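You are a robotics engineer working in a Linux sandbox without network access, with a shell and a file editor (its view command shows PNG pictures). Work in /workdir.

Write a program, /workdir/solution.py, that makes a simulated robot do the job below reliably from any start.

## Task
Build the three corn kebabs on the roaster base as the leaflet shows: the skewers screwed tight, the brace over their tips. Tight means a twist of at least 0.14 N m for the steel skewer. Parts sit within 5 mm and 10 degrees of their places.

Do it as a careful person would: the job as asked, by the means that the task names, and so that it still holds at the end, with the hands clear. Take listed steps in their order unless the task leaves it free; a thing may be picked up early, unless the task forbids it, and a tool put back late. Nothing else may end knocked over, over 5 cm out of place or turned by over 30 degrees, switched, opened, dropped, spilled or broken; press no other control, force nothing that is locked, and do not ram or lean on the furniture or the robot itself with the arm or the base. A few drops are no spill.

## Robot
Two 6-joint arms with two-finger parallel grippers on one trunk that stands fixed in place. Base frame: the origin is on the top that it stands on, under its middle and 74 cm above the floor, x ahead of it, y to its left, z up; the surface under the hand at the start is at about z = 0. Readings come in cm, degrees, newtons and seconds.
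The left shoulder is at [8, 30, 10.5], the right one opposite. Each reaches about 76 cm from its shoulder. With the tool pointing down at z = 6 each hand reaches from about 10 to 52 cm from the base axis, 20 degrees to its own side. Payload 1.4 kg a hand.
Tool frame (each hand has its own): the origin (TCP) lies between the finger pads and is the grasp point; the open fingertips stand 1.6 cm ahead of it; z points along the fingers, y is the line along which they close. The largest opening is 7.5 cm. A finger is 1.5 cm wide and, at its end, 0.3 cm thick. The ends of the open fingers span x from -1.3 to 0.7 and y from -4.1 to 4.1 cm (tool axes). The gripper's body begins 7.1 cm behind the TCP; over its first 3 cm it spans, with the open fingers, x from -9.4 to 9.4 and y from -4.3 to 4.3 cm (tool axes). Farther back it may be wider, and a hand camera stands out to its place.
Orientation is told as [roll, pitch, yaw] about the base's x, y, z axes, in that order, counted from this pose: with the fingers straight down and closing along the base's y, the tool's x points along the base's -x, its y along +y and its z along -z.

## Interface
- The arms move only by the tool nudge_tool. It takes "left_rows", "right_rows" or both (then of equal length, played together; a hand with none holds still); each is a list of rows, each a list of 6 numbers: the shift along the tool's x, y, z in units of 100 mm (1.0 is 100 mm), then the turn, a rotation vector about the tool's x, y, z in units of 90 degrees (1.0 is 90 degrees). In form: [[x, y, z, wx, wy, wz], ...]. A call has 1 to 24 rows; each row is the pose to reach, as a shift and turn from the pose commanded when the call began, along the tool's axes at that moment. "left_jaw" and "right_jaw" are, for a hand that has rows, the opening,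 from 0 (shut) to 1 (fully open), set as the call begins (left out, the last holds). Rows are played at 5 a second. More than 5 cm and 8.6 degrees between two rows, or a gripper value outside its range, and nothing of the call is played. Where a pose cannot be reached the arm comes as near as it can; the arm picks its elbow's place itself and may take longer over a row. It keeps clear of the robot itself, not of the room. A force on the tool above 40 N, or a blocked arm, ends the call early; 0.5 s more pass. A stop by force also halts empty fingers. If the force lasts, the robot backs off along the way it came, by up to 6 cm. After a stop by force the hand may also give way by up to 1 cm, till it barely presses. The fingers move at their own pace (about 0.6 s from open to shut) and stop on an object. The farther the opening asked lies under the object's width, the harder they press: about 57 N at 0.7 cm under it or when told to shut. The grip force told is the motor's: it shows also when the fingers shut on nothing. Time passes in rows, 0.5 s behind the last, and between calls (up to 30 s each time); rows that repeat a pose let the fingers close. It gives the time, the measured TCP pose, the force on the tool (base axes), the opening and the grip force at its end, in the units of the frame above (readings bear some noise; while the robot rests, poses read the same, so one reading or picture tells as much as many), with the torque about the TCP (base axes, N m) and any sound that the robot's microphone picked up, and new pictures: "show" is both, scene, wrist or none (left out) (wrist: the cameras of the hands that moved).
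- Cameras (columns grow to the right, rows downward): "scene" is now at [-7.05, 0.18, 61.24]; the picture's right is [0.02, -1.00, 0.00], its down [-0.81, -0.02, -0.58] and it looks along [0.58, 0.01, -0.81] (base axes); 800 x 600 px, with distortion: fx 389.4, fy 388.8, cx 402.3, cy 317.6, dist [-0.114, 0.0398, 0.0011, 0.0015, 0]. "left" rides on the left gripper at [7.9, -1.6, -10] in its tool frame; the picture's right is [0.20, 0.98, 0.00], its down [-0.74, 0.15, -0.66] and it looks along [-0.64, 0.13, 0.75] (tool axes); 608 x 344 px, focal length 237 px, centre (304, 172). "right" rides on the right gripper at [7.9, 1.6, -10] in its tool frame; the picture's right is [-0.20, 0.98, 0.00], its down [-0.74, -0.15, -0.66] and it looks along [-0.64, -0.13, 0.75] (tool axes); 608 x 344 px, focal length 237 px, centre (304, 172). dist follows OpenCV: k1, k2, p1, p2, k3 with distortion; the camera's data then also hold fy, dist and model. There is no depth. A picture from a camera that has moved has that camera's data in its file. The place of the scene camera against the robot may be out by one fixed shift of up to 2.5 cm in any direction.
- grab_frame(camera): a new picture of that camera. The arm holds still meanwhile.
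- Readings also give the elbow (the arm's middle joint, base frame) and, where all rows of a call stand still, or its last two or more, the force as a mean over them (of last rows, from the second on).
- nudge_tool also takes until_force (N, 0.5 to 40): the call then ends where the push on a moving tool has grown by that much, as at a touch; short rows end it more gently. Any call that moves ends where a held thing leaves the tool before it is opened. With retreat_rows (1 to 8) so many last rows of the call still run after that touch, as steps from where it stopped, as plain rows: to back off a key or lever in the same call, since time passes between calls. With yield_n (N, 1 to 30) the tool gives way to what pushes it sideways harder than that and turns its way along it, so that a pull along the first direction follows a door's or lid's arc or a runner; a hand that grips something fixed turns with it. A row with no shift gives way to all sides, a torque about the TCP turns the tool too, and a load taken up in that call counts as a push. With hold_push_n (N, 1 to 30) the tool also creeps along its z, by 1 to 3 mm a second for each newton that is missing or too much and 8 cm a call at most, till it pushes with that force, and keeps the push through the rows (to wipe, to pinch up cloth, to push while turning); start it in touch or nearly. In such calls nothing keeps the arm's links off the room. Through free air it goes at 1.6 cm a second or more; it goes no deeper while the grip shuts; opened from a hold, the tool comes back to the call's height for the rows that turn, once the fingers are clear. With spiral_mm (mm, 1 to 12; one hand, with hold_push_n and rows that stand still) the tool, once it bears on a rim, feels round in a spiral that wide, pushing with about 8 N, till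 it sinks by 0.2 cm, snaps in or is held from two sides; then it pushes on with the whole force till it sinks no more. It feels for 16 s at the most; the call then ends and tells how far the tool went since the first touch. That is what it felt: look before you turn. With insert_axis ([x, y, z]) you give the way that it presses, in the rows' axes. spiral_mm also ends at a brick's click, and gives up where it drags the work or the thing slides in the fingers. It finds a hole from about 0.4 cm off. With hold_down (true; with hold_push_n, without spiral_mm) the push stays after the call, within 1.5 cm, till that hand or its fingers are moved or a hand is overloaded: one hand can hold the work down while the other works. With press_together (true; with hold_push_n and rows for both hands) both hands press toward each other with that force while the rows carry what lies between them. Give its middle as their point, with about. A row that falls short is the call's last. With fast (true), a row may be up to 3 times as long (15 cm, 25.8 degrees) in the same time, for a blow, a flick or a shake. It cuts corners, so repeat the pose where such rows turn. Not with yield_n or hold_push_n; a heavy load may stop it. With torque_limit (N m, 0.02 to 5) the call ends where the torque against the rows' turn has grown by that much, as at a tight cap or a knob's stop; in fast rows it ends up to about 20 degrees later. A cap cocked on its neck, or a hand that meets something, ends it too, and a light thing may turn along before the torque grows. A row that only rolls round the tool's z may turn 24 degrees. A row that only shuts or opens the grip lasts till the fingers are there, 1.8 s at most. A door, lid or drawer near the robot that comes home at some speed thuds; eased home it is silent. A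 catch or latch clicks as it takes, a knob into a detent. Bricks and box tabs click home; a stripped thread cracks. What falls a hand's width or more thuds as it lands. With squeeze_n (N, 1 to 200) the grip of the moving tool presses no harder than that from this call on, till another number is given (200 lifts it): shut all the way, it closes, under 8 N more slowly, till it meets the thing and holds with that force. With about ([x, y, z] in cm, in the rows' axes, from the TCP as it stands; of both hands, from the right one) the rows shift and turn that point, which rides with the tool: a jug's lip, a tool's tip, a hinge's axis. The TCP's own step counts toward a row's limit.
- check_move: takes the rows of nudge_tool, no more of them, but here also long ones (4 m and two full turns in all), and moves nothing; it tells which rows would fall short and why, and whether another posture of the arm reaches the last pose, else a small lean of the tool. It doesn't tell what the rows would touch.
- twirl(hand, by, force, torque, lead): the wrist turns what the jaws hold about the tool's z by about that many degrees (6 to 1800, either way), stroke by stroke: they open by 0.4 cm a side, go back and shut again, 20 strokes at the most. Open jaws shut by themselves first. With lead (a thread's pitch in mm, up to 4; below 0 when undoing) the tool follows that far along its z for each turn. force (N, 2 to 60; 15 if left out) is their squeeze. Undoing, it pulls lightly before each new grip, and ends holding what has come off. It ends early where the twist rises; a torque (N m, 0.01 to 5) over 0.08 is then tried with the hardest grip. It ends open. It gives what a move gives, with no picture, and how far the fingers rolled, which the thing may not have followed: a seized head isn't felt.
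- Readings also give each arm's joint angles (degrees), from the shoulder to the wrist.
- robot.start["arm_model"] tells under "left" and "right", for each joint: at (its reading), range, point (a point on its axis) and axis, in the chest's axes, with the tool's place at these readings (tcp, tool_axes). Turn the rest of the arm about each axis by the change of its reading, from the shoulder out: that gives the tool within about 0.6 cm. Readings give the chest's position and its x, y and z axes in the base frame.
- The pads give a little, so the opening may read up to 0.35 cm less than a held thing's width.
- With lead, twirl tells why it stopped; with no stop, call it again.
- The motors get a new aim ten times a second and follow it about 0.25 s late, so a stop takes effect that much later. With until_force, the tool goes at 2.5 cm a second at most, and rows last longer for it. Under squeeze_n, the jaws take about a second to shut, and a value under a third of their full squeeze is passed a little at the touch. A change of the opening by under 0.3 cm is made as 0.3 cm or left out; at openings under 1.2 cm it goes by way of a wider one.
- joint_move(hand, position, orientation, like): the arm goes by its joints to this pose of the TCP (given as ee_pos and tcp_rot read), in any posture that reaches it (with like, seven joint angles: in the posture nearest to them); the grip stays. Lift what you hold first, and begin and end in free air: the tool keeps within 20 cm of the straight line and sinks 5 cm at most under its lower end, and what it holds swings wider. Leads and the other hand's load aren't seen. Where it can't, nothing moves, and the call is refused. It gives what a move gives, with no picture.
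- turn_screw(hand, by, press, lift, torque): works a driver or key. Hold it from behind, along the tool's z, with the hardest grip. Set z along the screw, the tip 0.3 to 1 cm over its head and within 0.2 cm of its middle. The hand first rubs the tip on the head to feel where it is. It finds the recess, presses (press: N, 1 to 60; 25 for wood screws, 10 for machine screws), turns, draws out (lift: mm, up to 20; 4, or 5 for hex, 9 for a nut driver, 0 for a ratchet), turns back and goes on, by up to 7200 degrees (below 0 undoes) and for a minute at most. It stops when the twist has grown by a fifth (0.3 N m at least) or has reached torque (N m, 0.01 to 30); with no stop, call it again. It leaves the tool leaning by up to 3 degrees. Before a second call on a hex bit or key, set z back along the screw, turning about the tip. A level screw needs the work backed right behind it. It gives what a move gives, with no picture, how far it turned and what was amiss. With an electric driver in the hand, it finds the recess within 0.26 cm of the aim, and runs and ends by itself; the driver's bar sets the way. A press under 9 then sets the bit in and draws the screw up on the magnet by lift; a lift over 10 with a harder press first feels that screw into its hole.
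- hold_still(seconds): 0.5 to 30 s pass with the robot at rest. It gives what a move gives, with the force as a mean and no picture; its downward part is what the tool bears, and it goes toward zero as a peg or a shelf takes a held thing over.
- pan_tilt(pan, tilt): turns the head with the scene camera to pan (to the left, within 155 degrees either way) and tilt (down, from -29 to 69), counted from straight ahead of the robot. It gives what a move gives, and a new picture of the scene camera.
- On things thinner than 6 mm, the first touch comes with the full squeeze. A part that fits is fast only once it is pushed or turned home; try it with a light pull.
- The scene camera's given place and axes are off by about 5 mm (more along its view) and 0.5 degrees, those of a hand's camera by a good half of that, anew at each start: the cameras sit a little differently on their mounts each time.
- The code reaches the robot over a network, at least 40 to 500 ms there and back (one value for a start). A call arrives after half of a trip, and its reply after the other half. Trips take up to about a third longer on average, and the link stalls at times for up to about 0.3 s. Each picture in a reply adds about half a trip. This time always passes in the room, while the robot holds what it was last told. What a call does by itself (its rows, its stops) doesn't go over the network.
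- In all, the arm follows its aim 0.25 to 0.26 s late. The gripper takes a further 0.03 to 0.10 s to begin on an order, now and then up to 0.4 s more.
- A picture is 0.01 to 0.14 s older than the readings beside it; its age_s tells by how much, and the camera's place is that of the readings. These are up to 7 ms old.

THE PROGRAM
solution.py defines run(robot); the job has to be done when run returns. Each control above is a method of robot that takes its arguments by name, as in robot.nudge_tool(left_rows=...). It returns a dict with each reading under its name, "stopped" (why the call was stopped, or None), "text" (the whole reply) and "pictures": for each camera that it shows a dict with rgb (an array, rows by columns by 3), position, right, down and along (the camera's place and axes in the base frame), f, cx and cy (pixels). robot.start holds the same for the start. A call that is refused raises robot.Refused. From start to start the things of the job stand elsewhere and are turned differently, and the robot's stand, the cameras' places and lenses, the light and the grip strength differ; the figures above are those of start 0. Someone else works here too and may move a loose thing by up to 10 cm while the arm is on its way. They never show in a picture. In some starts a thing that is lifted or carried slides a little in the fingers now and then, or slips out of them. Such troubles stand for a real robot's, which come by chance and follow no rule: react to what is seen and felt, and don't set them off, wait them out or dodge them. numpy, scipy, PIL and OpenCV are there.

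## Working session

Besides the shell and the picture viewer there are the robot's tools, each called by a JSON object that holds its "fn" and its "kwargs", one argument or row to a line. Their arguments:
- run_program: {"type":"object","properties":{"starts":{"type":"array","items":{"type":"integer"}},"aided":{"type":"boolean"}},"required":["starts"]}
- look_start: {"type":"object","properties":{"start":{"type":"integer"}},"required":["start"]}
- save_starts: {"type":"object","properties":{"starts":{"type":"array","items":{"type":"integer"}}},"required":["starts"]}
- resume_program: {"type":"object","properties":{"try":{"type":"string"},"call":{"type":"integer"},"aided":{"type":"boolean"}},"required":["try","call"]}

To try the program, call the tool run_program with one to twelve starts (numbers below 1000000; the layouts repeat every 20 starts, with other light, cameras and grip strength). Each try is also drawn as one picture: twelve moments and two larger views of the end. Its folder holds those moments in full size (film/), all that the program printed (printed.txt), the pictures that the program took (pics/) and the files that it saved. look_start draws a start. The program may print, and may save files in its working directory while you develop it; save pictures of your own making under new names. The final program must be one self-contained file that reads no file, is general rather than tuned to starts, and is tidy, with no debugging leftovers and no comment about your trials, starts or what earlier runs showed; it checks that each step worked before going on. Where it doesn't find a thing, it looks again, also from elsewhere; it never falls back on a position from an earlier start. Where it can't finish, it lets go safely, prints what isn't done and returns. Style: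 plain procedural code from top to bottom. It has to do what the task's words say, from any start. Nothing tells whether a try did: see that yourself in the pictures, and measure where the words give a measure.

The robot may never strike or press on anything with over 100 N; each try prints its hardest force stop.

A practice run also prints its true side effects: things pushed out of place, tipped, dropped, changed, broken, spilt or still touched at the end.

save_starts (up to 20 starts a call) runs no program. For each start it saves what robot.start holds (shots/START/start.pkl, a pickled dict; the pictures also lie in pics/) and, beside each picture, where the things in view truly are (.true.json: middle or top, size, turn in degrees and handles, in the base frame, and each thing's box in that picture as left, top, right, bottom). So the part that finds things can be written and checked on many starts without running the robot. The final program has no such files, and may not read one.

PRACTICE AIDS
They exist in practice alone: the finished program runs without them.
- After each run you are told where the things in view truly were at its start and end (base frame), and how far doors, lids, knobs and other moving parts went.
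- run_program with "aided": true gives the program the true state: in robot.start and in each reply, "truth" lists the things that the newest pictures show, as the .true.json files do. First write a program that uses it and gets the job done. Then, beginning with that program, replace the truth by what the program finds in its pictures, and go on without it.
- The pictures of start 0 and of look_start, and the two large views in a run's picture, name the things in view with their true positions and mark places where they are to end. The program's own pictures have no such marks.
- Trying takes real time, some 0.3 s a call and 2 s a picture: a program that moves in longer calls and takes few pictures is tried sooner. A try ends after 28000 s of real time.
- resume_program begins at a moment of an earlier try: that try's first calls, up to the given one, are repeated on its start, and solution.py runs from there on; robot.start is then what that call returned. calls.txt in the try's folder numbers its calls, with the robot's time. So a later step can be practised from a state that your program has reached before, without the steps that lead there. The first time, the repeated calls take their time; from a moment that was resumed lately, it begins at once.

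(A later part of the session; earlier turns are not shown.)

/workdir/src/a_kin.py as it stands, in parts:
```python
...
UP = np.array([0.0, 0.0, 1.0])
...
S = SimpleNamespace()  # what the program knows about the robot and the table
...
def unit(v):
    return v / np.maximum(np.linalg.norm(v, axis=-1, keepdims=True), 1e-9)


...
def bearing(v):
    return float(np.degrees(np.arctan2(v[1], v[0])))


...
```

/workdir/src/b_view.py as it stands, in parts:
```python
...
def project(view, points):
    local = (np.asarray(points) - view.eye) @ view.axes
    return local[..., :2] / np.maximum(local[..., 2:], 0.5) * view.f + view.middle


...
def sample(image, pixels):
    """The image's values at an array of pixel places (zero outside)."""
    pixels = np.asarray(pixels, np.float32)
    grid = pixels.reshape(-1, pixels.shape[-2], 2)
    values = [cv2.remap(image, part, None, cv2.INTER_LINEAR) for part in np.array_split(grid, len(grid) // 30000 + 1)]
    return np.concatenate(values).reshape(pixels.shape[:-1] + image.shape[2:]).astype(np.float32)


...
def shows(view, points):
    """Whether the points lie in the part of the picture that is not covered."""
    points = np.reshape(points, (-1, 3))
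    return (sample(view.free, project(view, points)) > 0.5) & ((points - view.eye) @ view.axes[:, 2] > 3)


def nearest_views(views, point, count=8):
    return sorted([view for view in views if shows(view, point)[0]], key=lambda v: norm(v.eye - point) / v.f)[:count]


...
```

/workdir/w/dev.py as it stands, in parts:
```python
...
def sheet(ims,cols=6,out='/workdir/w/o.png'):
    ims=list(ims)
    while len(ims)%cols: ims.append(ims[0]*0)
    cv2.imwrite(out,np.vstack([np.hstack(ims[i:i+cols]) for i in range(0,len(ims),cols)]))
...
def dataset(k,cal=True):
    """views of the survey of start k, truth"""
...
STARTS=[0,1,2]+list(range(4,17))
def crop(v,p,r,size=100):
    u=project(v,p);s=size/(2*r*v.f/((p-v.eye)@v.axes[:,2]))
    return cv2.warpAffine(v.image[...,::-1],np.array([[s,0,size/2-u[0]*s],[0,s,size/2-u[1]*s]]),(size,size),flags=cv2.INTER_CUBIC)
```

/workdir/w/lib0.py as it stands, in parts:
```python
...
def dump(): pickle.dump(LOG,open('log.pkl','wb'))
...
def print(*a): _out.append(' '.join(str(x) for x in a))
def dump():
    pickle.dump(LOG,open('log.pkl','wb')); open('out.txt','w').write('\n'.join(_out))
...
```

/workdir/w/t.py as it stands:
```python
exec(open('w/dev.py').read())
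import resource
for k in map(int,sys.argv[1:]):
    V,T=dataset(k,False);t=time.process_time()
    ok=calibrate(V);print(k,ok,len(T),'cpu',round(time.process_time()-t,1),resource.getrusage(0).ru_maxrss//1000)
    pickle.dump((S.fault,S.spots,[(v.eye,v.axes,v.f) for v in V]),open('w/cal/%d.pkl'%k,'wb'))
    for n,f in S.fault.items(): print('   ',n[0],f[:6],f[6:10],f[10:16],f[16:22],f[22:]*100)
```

{"fn": "run_program", "kwargs": {
  "starts": [17,18,19],
  "aided": true
}}

```text
start 17: the program ran to its end; ended at 90 s after 69 calls; force stops 0; side effects: none; picture: runs/012_start17/film.png
truly, at the start (base frame, cm): roaster base middle [32.3, 4.0, 1.2], turned -89.0 degrees; corn wheel middle [15.2, 21.9, 1.1], turned -20.0 degrees; corn wheel middle [43.2, 18.5, 2.3], turned -85.0 degrees; corn wheel middle [26.6, 22.2, 2.3], turned 130.0 degrees; zucchini round middle [46.8, -29.4, 1.6], turned -156.0 degrees; zucchini round middle [22.8, -38.2, 0.9], turned -78.0 degrees; zucchini round middle [13.2, -13.7, 0.9], turned -72.0 degrees; sausage round middle [21.8, -23.0, 2.2], turned 32.0 degrees; sausage round middle [32.6, -20.8, 2.2], turned -89.0 degrees; sausage round middle [27.4, -31.8, 2.2], turned 42.0 degrees; corn wheel middle [22.0, 40.1, 2.3], turned 57.0 degrees; corn wheel middle [29.4, 30.0, 2.3], turned -90.0 degrees; corn wheel middle [33.0, 45.7, 1.1], turned 50.0 degrees; skewer brace middle [41.0, 29.8, 3.2], turned -90.0 degrees; steel skewer middle [40.4, -12.9, 8.0], turned -89.0 degrees; steel skewer middle [40.6, -20.7, 8.0], turned -89.0 degrees
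truly, at the end (base frame, cm): roaster base middle [32.3, 4.0, 1.2], turned -89.0 degrees; corn wheel middle [15.2, 21.9, 1.1], turned -20.0 degrees; corn wheel middle [43.2, 18.5, 2.3], turned -85.0 degrees; corn wheel middle [26.6, 22.2, 2.3], turned 130.0 degrees; zucchini round middle [46.8, -29.4, 1.6], turned -156.0 degrees; zucchini round middle [22.8, -38.2, 0.9], turned -78.0 degrees; zucchini round middle [13.2, -13.7, 0.9], turned -72.0 degrees; sausage round middle [21.8, -23.0, 2.2], turned 32.0 degrees; sausage round middle [32.6, -20.8, 2.2], turned -89.0 degrees; sausage round middle [27.4, -31.8, 2.2], turned 42.0 degrees; corn wheel middle [22.0, 40.1, 2.3], turned 57.0 degrees; corn wheel middle [29.4, 30.0, 2.3], turned -90.0 degrees; corn wheel middle [33.0, 45.7, 1.1], turned 50.0 degrees; skewer brace middle [41.0, 29.8, 3.2], turned -90.0 degrees; steel skewer middle [40.4, -12.9, 8.0], turned -89.0 degrees; steel skewer middle [40.6, -20.7, 8.0], turned -89.0 degrees

start 18: the program ran to its end; ended at 109 s after 69 calls; force stops 0; side effects: none; picture: runs/012_start18/film.png
truly, at the start (base frame, cm): roaster base middle [33.0, 8.3, 1.2], turned -83.0 degrees; corn wheel middle [20.6, 24.1, 2.3], turned -31.0 degrees; corn wheel middle [14.3, 46.8, 1.1], turned 7.0 degrees; corn wheel middle [12.6, 22.0, 1.1], turned 165.0 degrees; zucchini round middle [12.1, -10.6, 0.9], turned -174.0 degrees; zucchini round middle [21.1, -17.3, 2.1], turned -135.0 degrees; zucchini round middle [23.0, -34.1, 0.9], turned -99.0 degrees; sausage round middle [13.5, -16.4, 1.0], turned -49.0 degrees; sausage round middle [31.0, -16.5, 2.2], turned -90.0 degrees; sausage round middle [27.7, -20.9, 2.2], turned -90.0 degrees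; corn wheel middle [29.4, 35.0, 2.3], turned -90.0 degrees; corn wheel middle [29.8, 47.9, 2.0], turned -39.0 degrees; skewer brace middle [41.4, 30.4, 3.2], turned -74.0 degrees; steel skewer middle [39.0, -8.7, 8.0], turned -90.0 degrees; steel skewer middle [39.0, -16.5, 8.0], turned -90.0 degrees; steel skewer middle [39.0, -24.3, 8.0], turned -90.0 degrees
truly, at the end (base frame, cm): roaster base middle [33.0, 8.3, 1.2], turned -83.0 degrees; corn wheel middle [20.6, 24.1, 2.3], turned -31.0 degrees; corn wheel middle [12.6, 22.0, 1.1], turned 165.0 degrees; zucchini round middle [12.1, -10.6, 0.9], turned -174.0 degrees; zucchini round middle [21.1, -17.3, 2.1], turned -135.0 degrees; zucchini round middle [23.0, -34.1, 0.9], turned -99.0 degrees; sausage round middle [13.5, -16.4, 1.0], turned -49.0 degrees; sausage round middle [31.0, -16.5, 2.2], turned -90.0 degrees; sausage round middle [27.7, -20.9, 2.2], turned -90.0 degrees; corn wheel middle [29.4, 35.0, 2.3], turned -90.0 degrees; corn wheel middle [29.8, 47.9, 2.0], turned -39.0 degrees; skewer brace middle [41.4, 30.4, 3.2], turned -74.0 degrees; steel skewer middle [39.0, -8.7, 8.0], turned -90.0 degrees; steel skewer middle [39.0, -16.5, 8.0], turned -90.0 degrees; steel skewer middle [39.0, -24.3, 8.0], turned -90.0 degrees; corn wheel board middle [32.0, 35.0, 0.6], turned -90.0 degrees

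start 19: the program ran to its end; ended at 94 s after 69 calls; force stops 0; side effects: none; picture: runs/012_start19/film.png
truly, at the start (base frame, cm): roaster base middle [32.6, 9.1, 1.2], turned -90.0 degrees; corn wheel middle [17.4, 45.1, 1.9], turned 49.0 degrees; corn wheel middle [20.6, 52.5, 1.1], turned -15.0 degrees; corn wheel middle [38.0, 23.7, 2.3], turned 161.0 degrees; zucchini round middle [19.0, -8.3, 2.1], turned -76.0 degrees; zucchini round middle [30.8, -10.1, 2.1], turned 11.0 degrees; zucchini round middle [24.1, -21.7, 2.1], turned 155.0 degrees; sausage round middle [19.8, -32.0, 1.0], turned -144.0 degrees; sausage round middle [30.5, -15.4, 2.2], turned -90.0 degrees; sausage round middle [44.6, -20.1, 1.0], turned 42.0 degrees; corn wheel middle [31.7, 46.3, 2.3], turned -77.0 degrees; corn wheel middle [29.4, 35.0, 2.3], turned -90.0 degrees; corn wheel middle [15.6, 22.5, 1.1], turned 55.0 degrees; skewer brace middle [43.4, 40.2, 3.2], turned 104.0 degrees; steel skewer middle [38.5, -7.7, 8.0], turned -90.0 degrees; steel skewer middle [38.5, -15.5, 8.0], turned -90.0 degrees
truly, at the end (base frame, cm): roaster base middle [32.6, 9.1, 1.2], turned -90.0 degrees; corn wheel middle [17.4, 45.1, 1.9], turned 49.0 degrees; corn wheel middle [20.6, 52.5, 1.1], turned -15.0 degrees; corn wheel middle [38.0, 23.7, 2.3], turned 161.0 degrees; zucchini round middle [19.0, -8.3, 2.1], turned -76.0 degrees; zucchini round middle [30.8, -10.1, 2.1], turned 11.0 degrees; zucchini round middle [24.1, -21.7, 2.1], turned 155.0 degrees; sausage round middle [19.8, -32.0, 1.0], turned -144.0 degrees; sausage round middle [30.5, -15.4, 2.2], turned -90.0 degrees; sausage round middle [44.6, -20.1, 1.0], turned 42.0 degrees;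 corn wheel middle [31.7, 46.3, 2.3], turned -77.0 degrees; corn wheel middle [29.4, 35.0, 2.3], turned -90.0 degrees; corn wheel middle [15.6, 22.5, 1.1], turned 55.0 degrees; skewer brace middle [43.4, 40.2, 3.2], turned 104.0 degrees; steel skewer middle [38.5, -7.7, 8.0], turned -90.0 degrees; steel skewer middle [38.5, -15.5, 8.0], turned -90.0 degrees
```

```bash
cd /workdir && sed -i 's/^STARTS=.*/STARTS=[0,1,2]+list(range(4,20))/' w/dev.py && OMP_NUM_THREADS=1 python3 w/t.py 17 18 19 | grep cpu; cat > w/t8.py <<'E'
exec(open('w/dev.py').read())
ims=[]
for k in STARTS:
    V,T=dataset(k)
    pickle.dump(T,open('w/cal/T%d.pkl'%k,'wb'))
    print(k,len(T),[(t['name'][:4],t['tilt'],np.round(t['centre']).astype(int).tolist()) for t in T if t['tilt']>3 and 'leaf' not in t['name']])
    ims.append(cv2.resize(V[0].image[60:520,...,::-1],(520,299),interpolation=cv2.INTER_AREA))
print(T[0]);sheet(ims,4)
E
python3 w/t8.py
```

```text
17 True 16 cpu 27.5 365
18 True 20 cpu 21.1 470
19 True 20 cpu 28.7 470
0 16 [('corn', 18, [24, 40, 2]), ('corn', 25, [33, 39, 2]), ('zucc', 21, [44, -20, 2]), ('zucc', 30, [44, -29, 2]), ('saus', 37, [38, -13, 2])]
1 17 [('zucc', 22, [50, -8, 2]), ('corn', 23, [36, 49, 2]), ('corn', 26, [23, 44, 2])]
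2 16 [('zucc', 24, [25, -35, 2])]
4 16 [('saus', 35, [53, -16, 2]), ('corn', 20, [23, 21, 2])]
5 17 [('corn', 29, [23, 36, 2]), ('zucc', 21, [50, -20, 2]), ('saus', 33, [50, -36, 2]), ('corn', 29, [23, 30, 2])]Traceback (most recent call last):
  File "/workdir/w/t8.py", line 6, in <module>
    print(k,len(T),[(t['name'][:4],t['tilt'],np.round(t['centre']).astype(int).tolist()) for t in T if t['tilt']>3 and 'leaf' not in t['name']])
                                                                                                       ~^^^^^^^^
KeyError: 'tilt'
```

View /workdir/w/o.png

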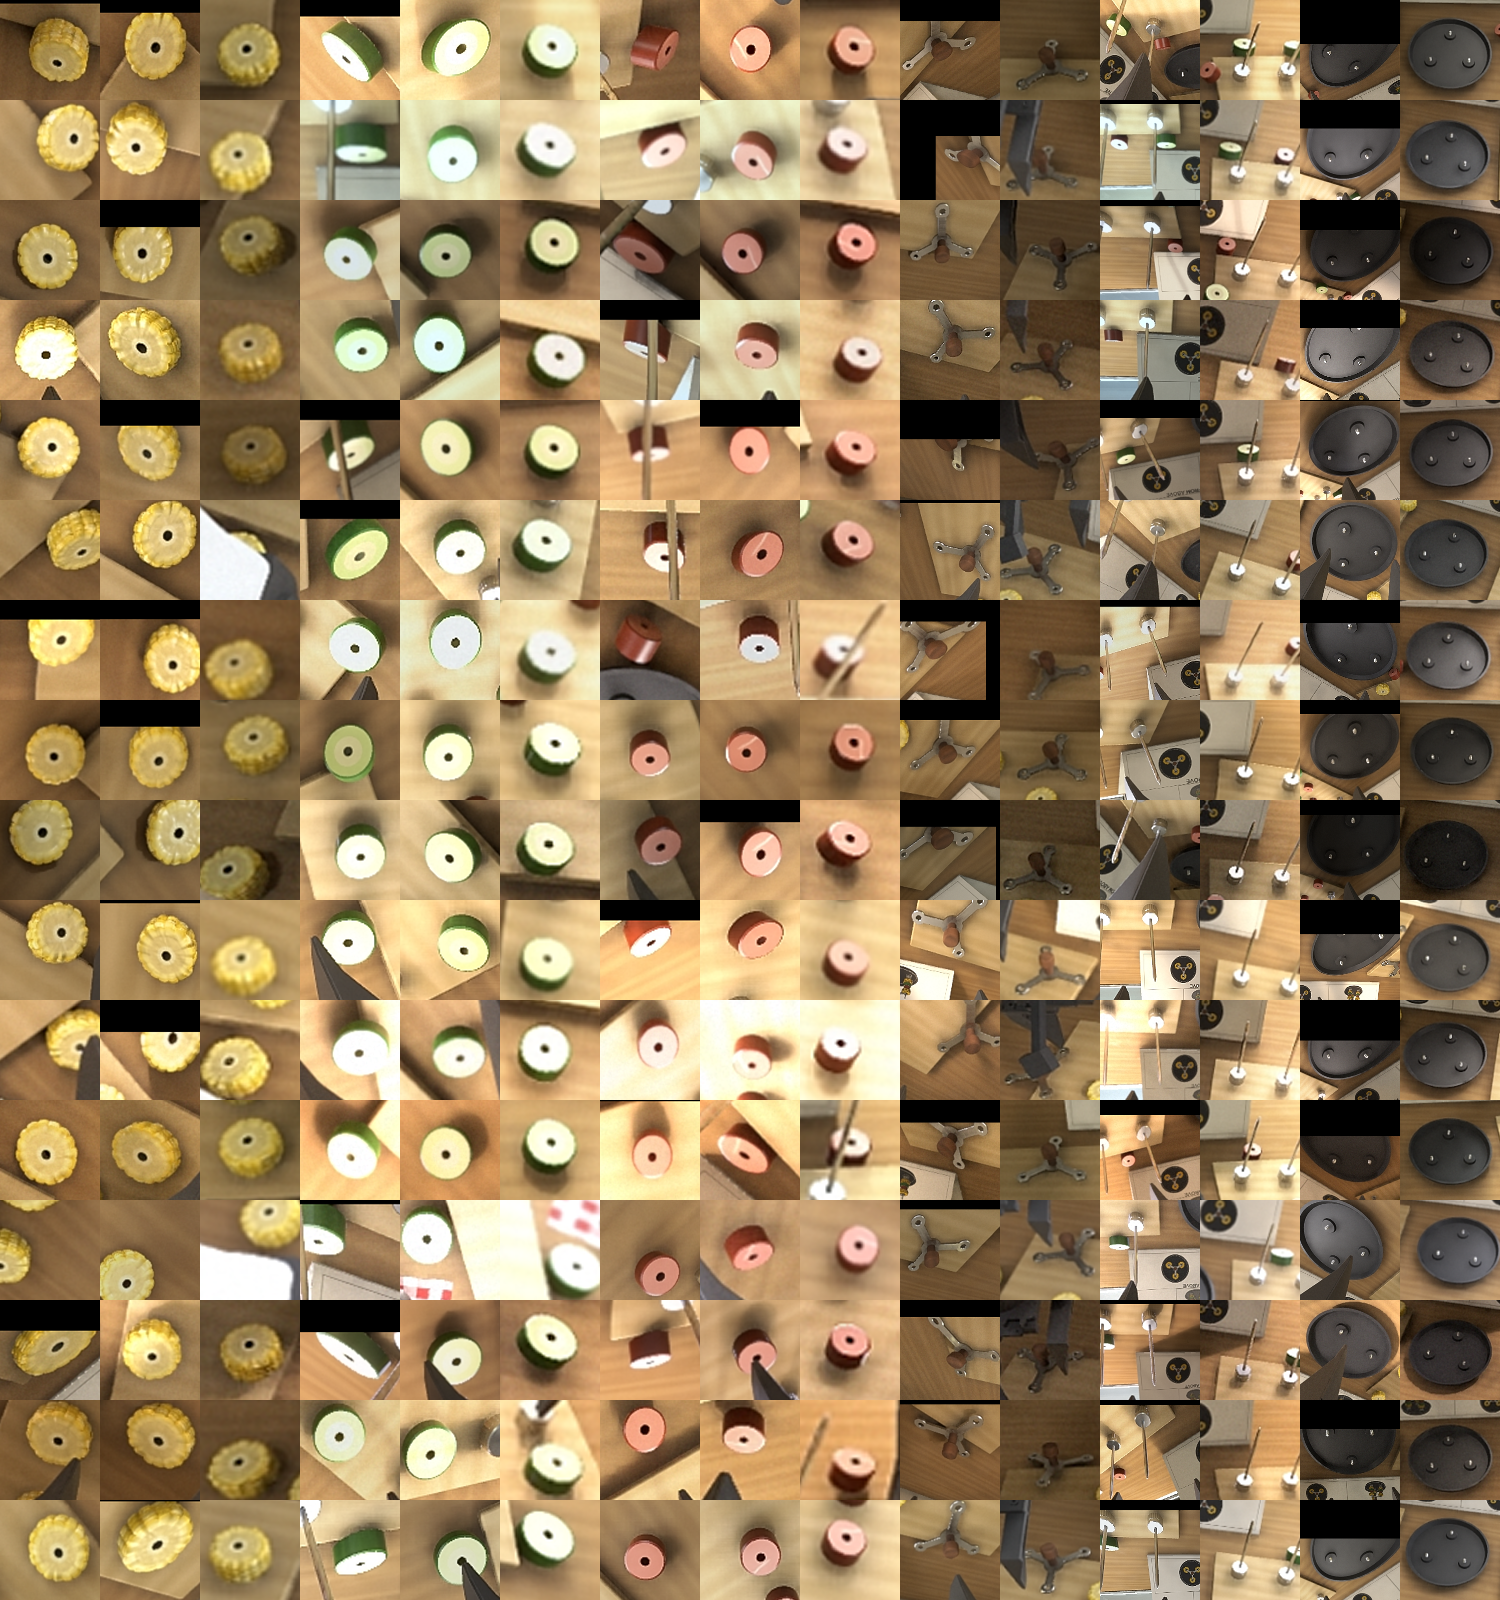

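```bash
cd /workdir && sed -i "s/t\['tilt'\]>3/t.get('tilt',0)>3/" w/t8.py && python3 w/t8.py
```

```text
0 16 [('corn', 18, [24, 40, 2]), ('corn', 25, [33, 39, 2]), ('zucc', 21, [44, -20, 2]), ('zucc', 30, [44, -29, 2]), ('saus', 37, [38, -13, 2])]
1 17 [('zucc', 22, [50, -8, 2]), ('corn', 23, [36, 49, 2]), ('corn', 26, [23, 44, 2])]
2 16 [('zucc', 24, [25, -35, 2])]
4 16 [('saus', 35, [53, -16, 2]), ('corn', 20, [23, 21, 2])]
5 17 [('corn', 29, [23, 36, 2]), ('zucc', 21, [50, -20, 2]), ('saus', 33, [50, -36, 2]), ('corn', 29, [23, 30, 2])]
6 18 [('corn', 20, [37, 58, 2])]
7 16 [('saus', 90, [33, 6, 2])]
8 16 [('zucc', 34, [27, -13, 2]), ('corn', 19, [21, 15, 2])]
9 17 []
10 17 [('corn', 19, [43, 52, 2]), ('zucc', 19, [27, -27, 2]), ('saus', 24, [50, -15, 2]), ('saus', 24, [21, -1, 2]), ('corn', 25, [23, 38, 2])]
11 17 [('zucc', 28, [28, -24, 2]), ('skew', 10, [38, 52, 3])]
12 17 [('zucc', 19, [24, -45, 2])]
13 17 [('zucc', 26, [50, -13, 2])]
14 16 [('zucc', 20, [50, -13, 2]), ('saus', 32, [50, -20, 2])]
15 16 [('skew', 16, [50, 24, 4])]
16 17 [('zucc', 26, [49, -18, 2])]
17 16 [('zucc', 21, [47, -29, 2])]
18 20 [('corn', 27, [30, 48, 2])]
19 20 [('corn', 24, [17, 45, 2])]
{'name': 'roaster base', 'centre': [32.6, 9.1, 1.2], 'size': [19.8, 19.8, 2.3], 'yaw': -90.0, 'tilt': 0, 'foot_top_z': [0.0, 2.3]}
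```

View /workdir/w/o.png

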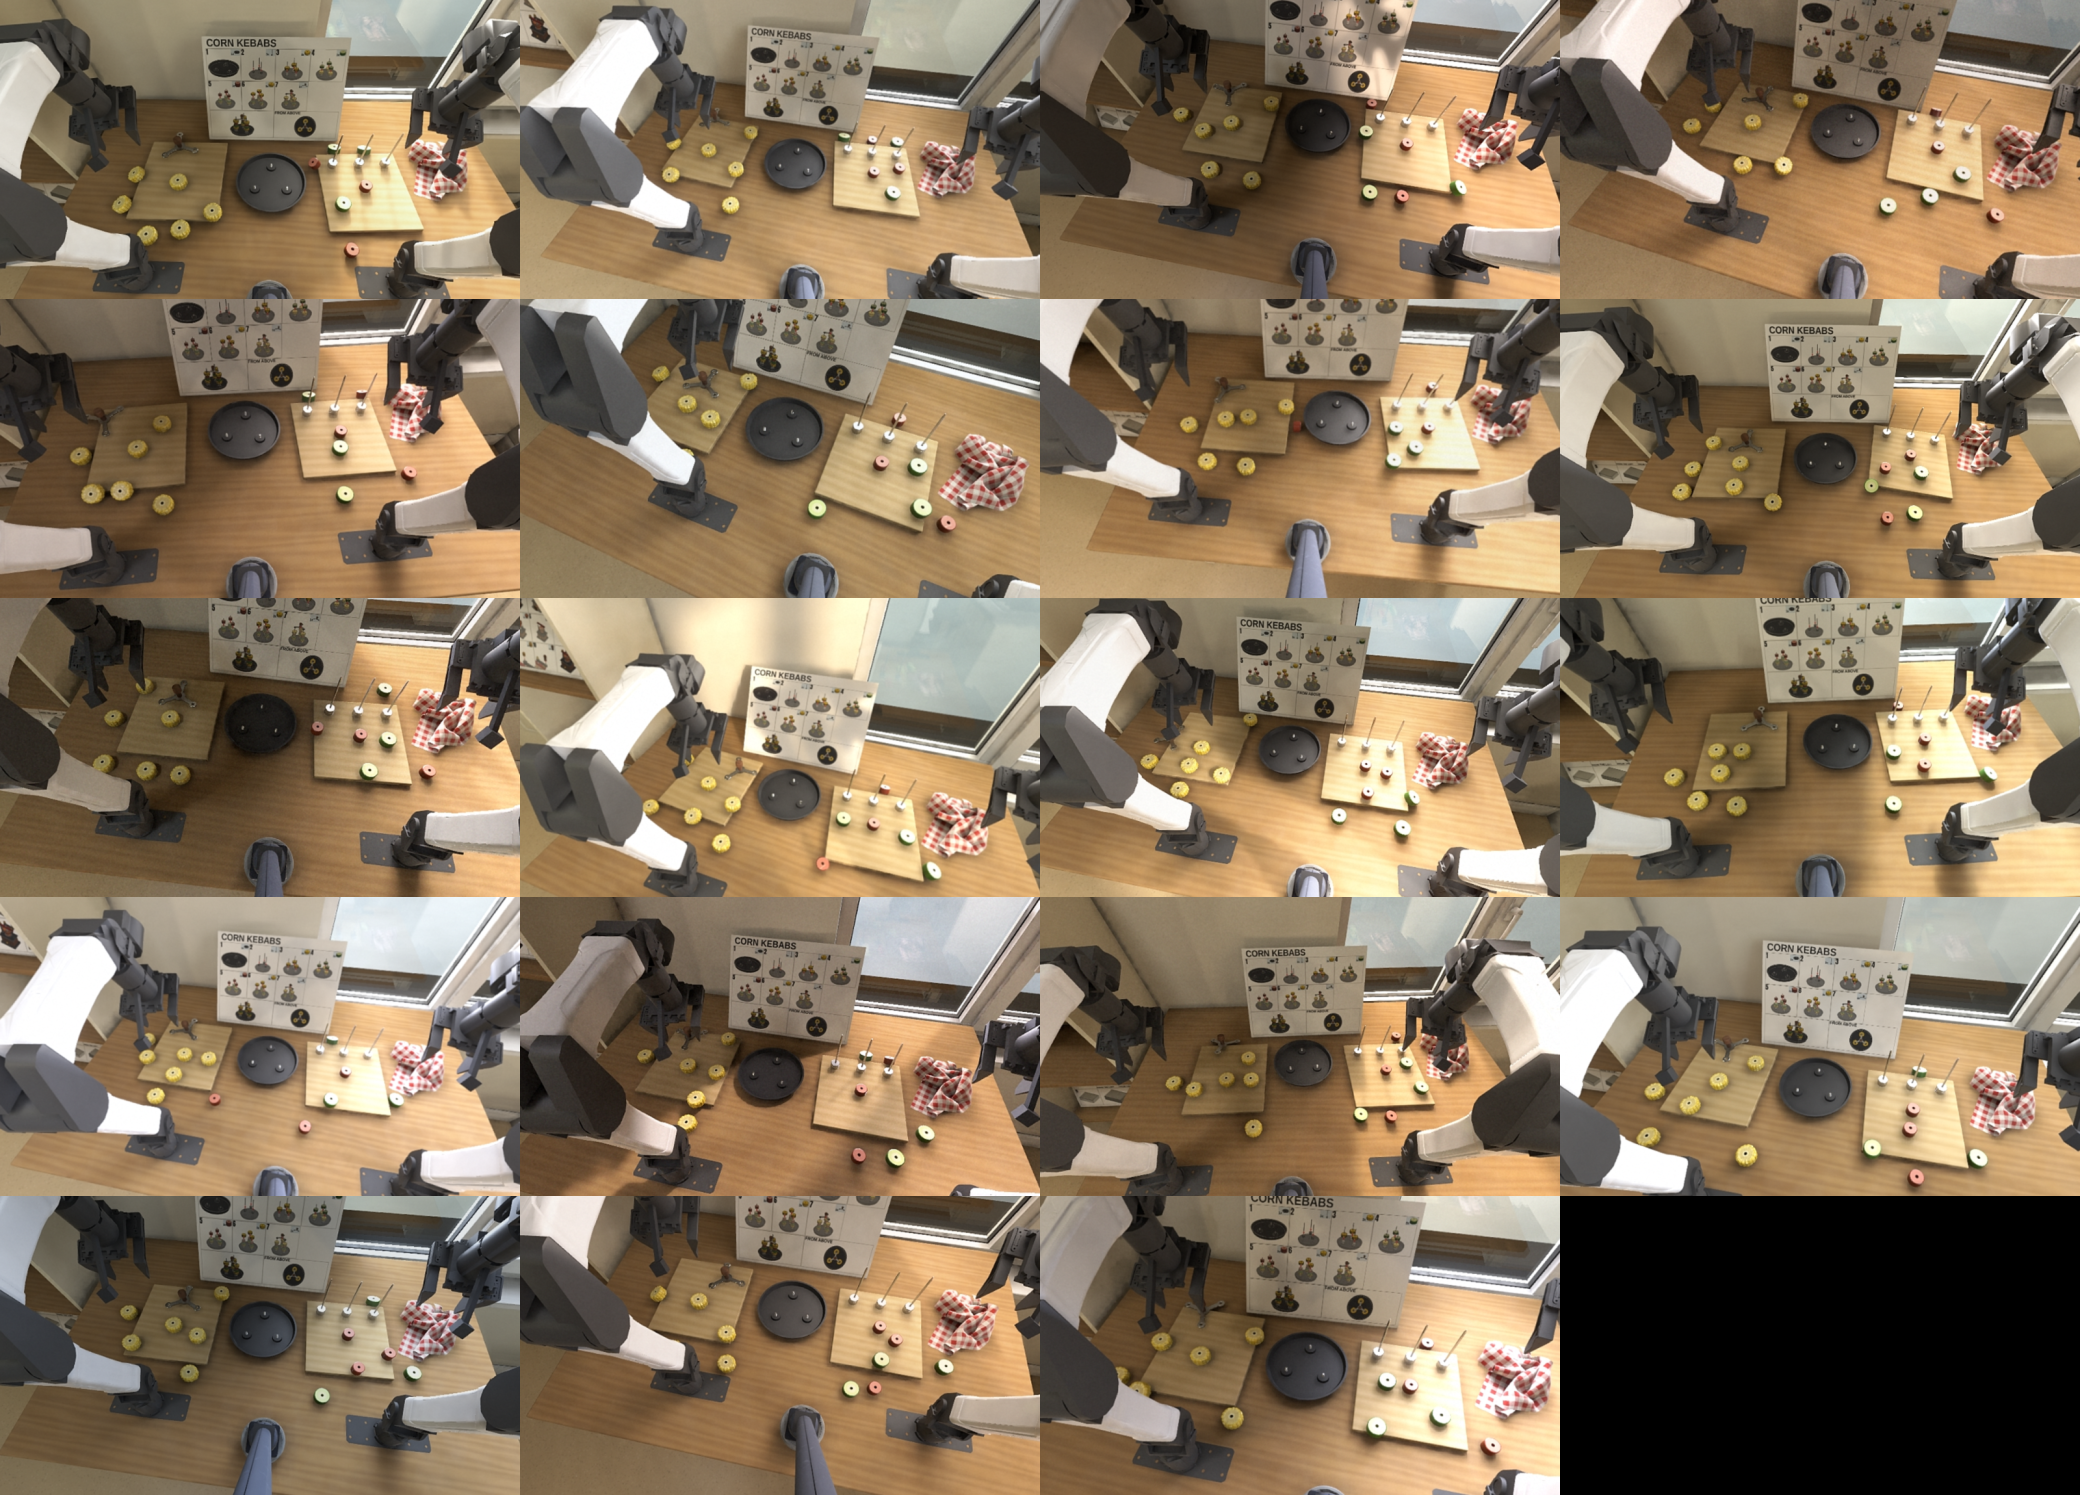

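```bash
cd /workdir && cat > w/t9.py <<'E'
exec(open('w/dev.py').read())
ims=[];rng=np.random.default_rng(0)
for k in STARTS:
    V,T=dataset(k);b=np.array(T[0]['centre']) if T[0]['name']=='roaster base' else None
    P=S.spots[(S.spots[:,2]>2)&(S.spots[:,0]>b[0]+12)&(abs(S.spots[:,1]-b[1])<25)]
    best=0
    for _ in range(300):
        a,c,d=P[rng.choice(len(P),3,replace=False)];n=unit(np.cross(c-a,d-a));m=abs((P-a)@n)<.3
        if m.sum()>best: best,M=m.sum(),m
    c=P[M].mean(0);n=np.linalg.svd(P[M]-c)[2][2];n*=np.sign(n[2]);u=unit(np.cross(UP,n));w=np.cross(n,u)
    o=c-w*c[2]/w[2];o=o+u*((b-o)@u)
    print(k,len(P),best,'n',n,'bearing',round(bearing(-n),1),'yaw',T[0]['yaw']+90,'dist',((o-b)@unit(-n*[1,1,0])).round(2),'u',np.percentile((P[M]-o)@u,[0,100]),'w',np.percentile((P[M]-o)@w,[0,100]))
    gu,gw=np.meshgrid(np.linspace(-24,24,480),np.linspace(36,0,360));G=o+gu[...,None]*u+gw[...,None]*w
    sc=[v for v in V if v.name=='scene'];v=max(sc,key=lambda v:shows(v,G[::20,::20]).sum())
    ims.append(sample(v.image,project(v,G))[...,::-1].astype(np.uint8))
sheet(ims,4)
E
python3 w/t9.py
```

```text
0 320 310 n [-0.86 -0.    0.5 ] bearing 0.0 yaw -1.0 dist 16.17 u [-19.76  17.9 ] w [ 2.94 30.34]
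1 321 307 n [-0.86  0.01  0.51] bearing -0.6 yaw -1.0 dist 18.07 u [-22.21  18.22] w [ 2.87 30.25]
2 389 379 n [-0.87 -0.    0.5 ] bearing 0.1 yaw -2.0 dist 14.17 u [-19.87  19.68] w [ 2.75 30.22]
4 254 247 n [-0.86  0.    0.5 ] bearing -0.1 yaw -4.0 dist 13.74 u [-21.04  18.59] w [ 2.84 30.19]
5 392 380 n [-0.87  0.02  0.5 ] bearing -1.3 yaw -8.0 dist 14.27 u [-18.59  20.99] w [ 2.88 30.31]
6 261 251 n [-0.86 -0.02  0.5 ] bearing 1.0 yaw 0.0 dist 16.11 u [-22.36  17.22] w [ 2.82 29.76]
7 370 359 n [-0.86 -0.03  0.5 ] bearing 2.3 yaw 0.0 dist 15.98 u [-23.08  16.54] w [ 2.69 30.14]
8 388 388 n [-0.86  0.    0.5 ] bearing -0.3 yaw 0.0 dist 16.44 u [-19.07  20.15] w [ 2.14 30.29]
9 314 309 n [-0.86  0.04  0.5 ] bearing -3.0 yaw 1.0 dist 17.23 u [-18.31  23.55] w [ 2.93 30.24]
10 214 214 n [-0.85  0.    0.52] bearing -0.0 yaw -1.0 dist 14.43 u [-21.74  17.83] w [ 2.96 29.72]
11 301 297 n [-0.87  0.    0.5 ] bearing -0.0 yaw -3.0 dist 14.7 u [-21.74  20.16] w [ 2.66 30.22]
12 371 367 n [-0.86 -0.    0.5 ] bearing 0.1 yaw -1.0 dist 17.22 u [-20.83  18.81] w [ 2.56 30.22]
13 290 285 n [-0.87  0.    0.5 ] bearing -0.1 yaw -3.0 dist 15.45 u [-22.88  18.36] w [ 2.91 30.24]
14 312 302 n [-0.87  0.    0.5 ] bearing -0.1 yaw -9.0 dist 17.19 u [-20.18  21.36] w [ 2.9  30.24]
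15 311 301 n [-0.86 -0.01  0.5 ] bearing 0.5 yaw 2.0 dist 13.3 u [-18.33  21.24] w [ 2.7  30.23]
16 321 314 n [-0.87 -0.    0.5 ] bearing 0.1 yaw -1.0 dist 14.06 u [-19.6   19.95] w [ 2.75 30.21]
17 367 357 n [-0.86  0.01  0.5 ] bearing -0.8 yaw 1.0 dist 16.95 u [-23.08  16.45] w [ 2.76 30.26]
18 296 290 n [-0.87 -0.01  0.5 ] bearing 0.6 yaw 7.0 dist 15.85 u [-21.51  20.5 ] w [ 2.59 29.63]
19 399 386 n [-0.86 -0.04  0.5 ] bearing 3.0 yaw 0.0 dist 15.38 u [-18.61  20.03] w [ 2.69 30.25]
```

View /workdir/w/o.png

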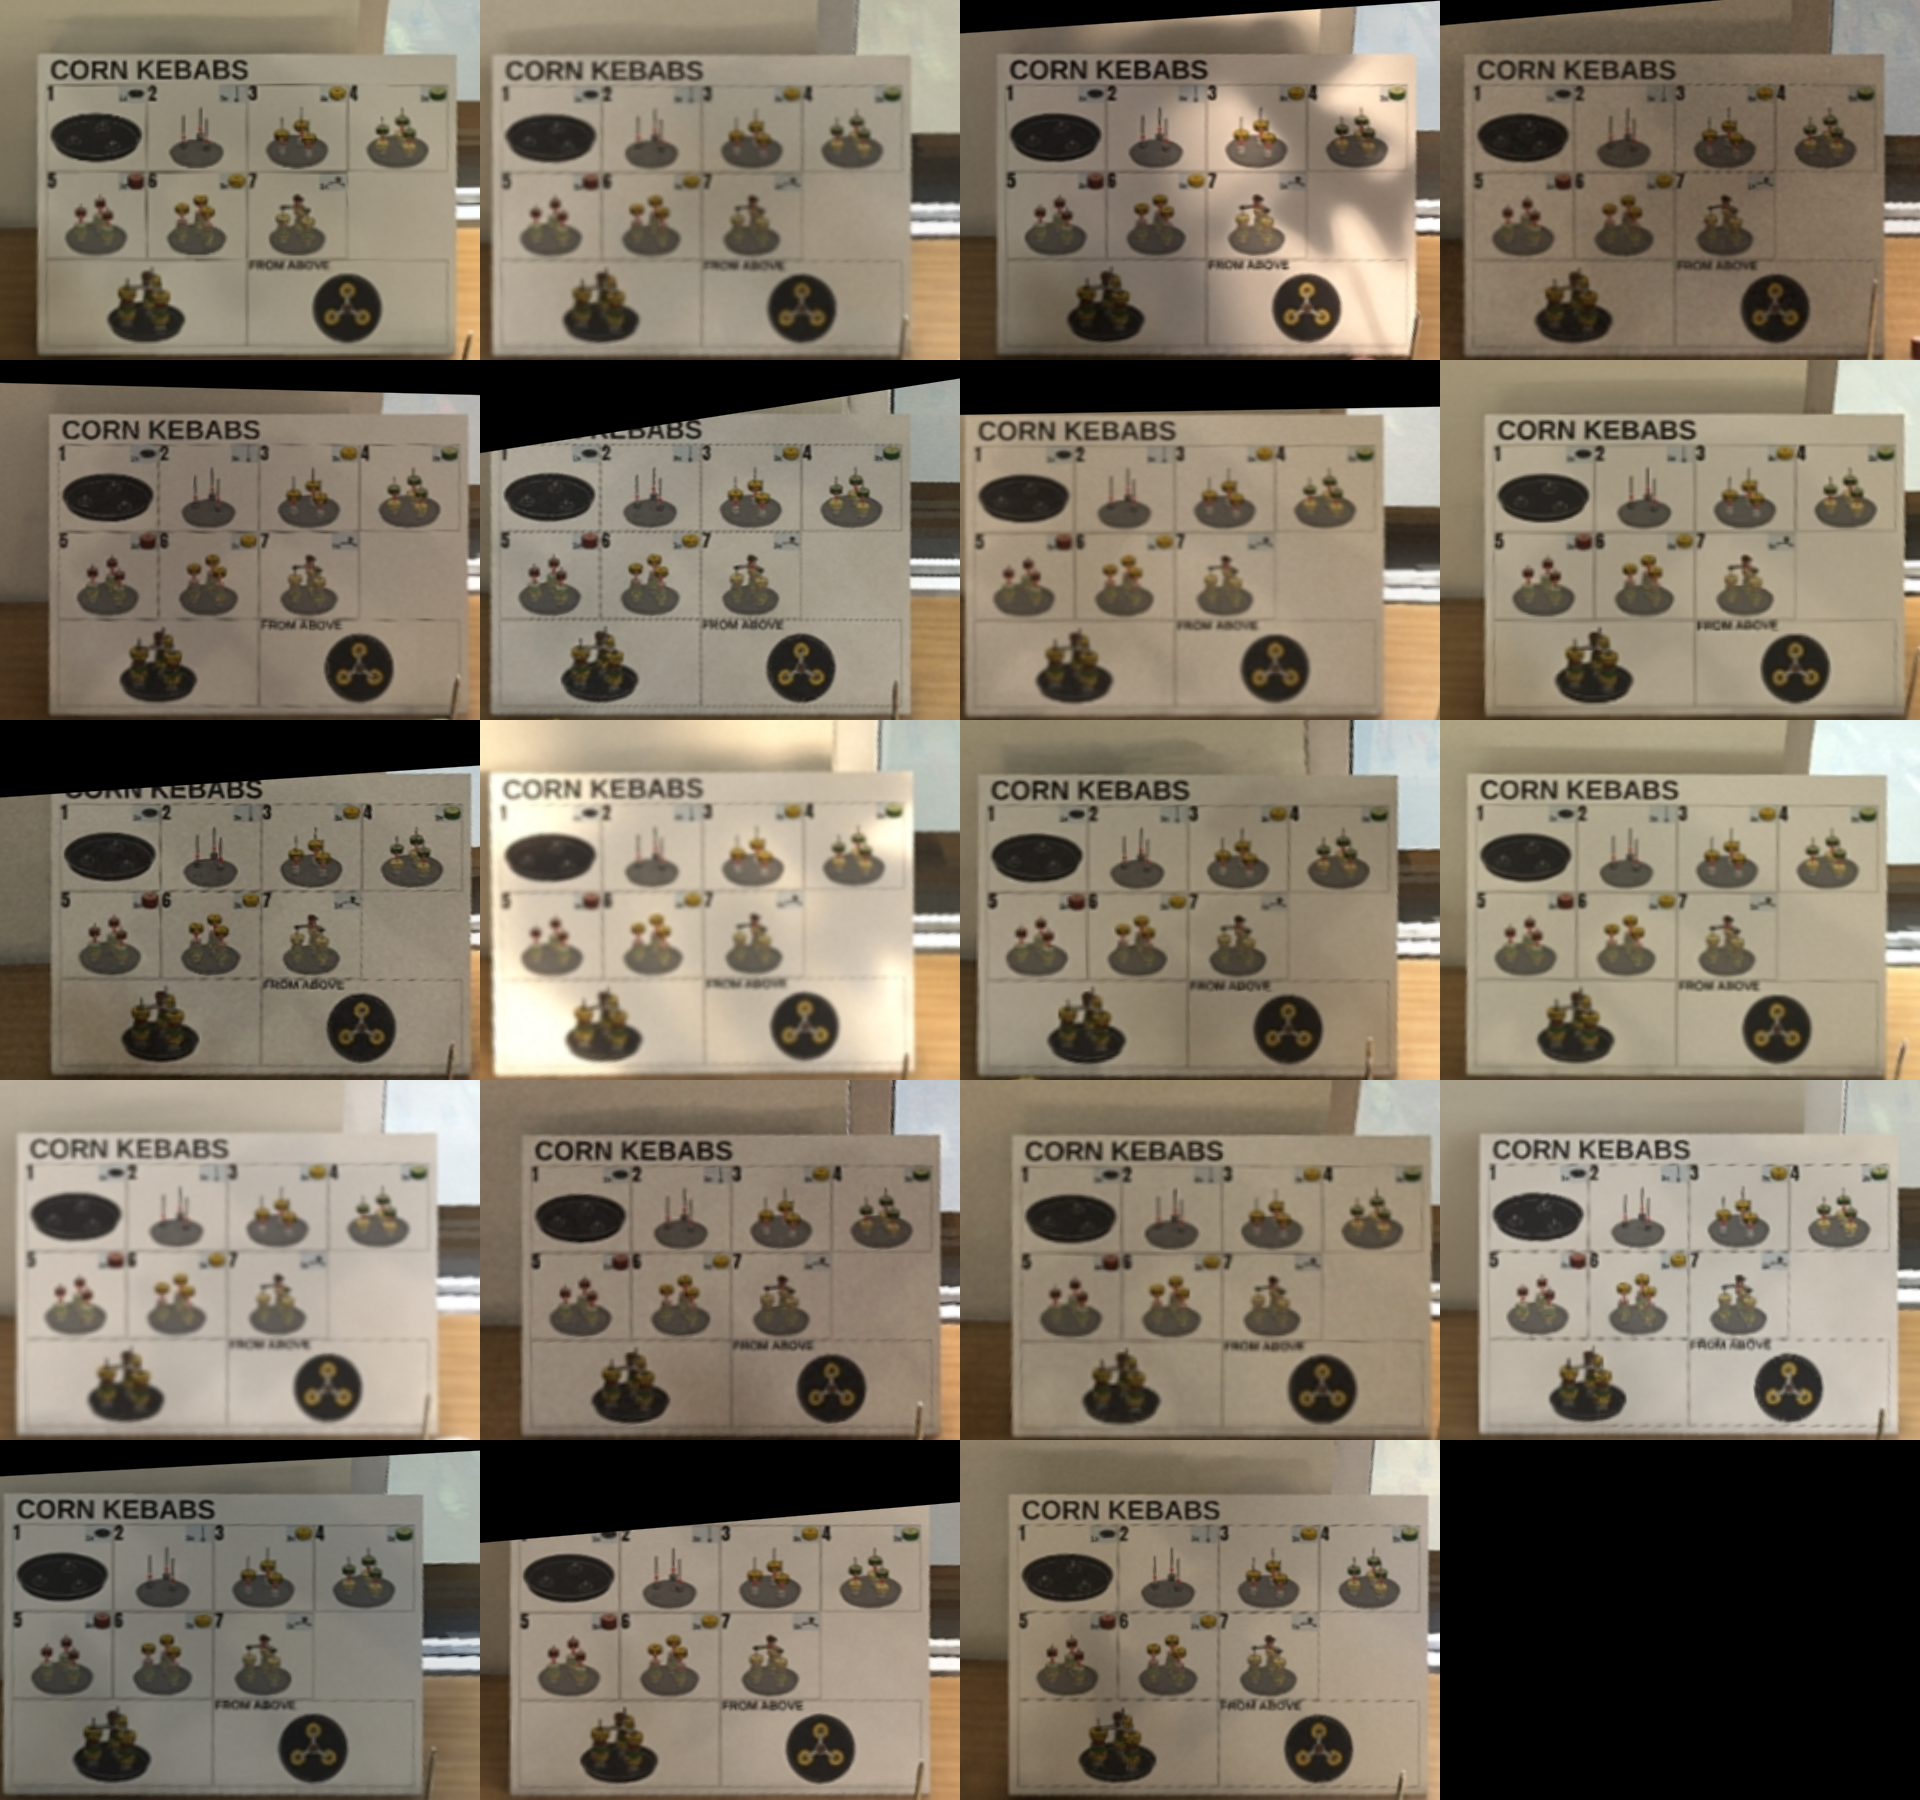

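```bash
cd /workdir
cat > w/t9.py <<'E'
exec(open('w/dev.py').read())
ims=[]
for k in (4,10,15):
    V,T=dataset(k);t=[t for t in T if 'brace' in t['name']][0];print(t);p=np.array(t['centre'])
    ims+=[crop(v,p,7,380) for v in nearest_views(V,p,4)]
sheet(ims,4)
E
python3 w/t9.py
```

```text
{'name': 'skewer brace', 'centre': [46.1, 36.6, 3.2], 'size': [11.0, 9.9, 4.0], 'yaw': -99.0, 'tilt': 0, 'foot_top_z': [1.2, 5.2]}
{'name': 'skewer brace', 'centre': [45.4, 33.1, 3.2], 'size': [11.0, 9.9, 4.0], 'yaw': -60.0, 'tilt': 0, 'foot_top_z': [1.2, 5.2]}
{'name': 'skewer brace', 'centre': [49.9, 24.5, 3.5], 'size': [11.0, 9.9, 4.0], 'yaw': 83.0, 'tilt': 16, 'foot_top_z': [0.0, 6.9]}
```

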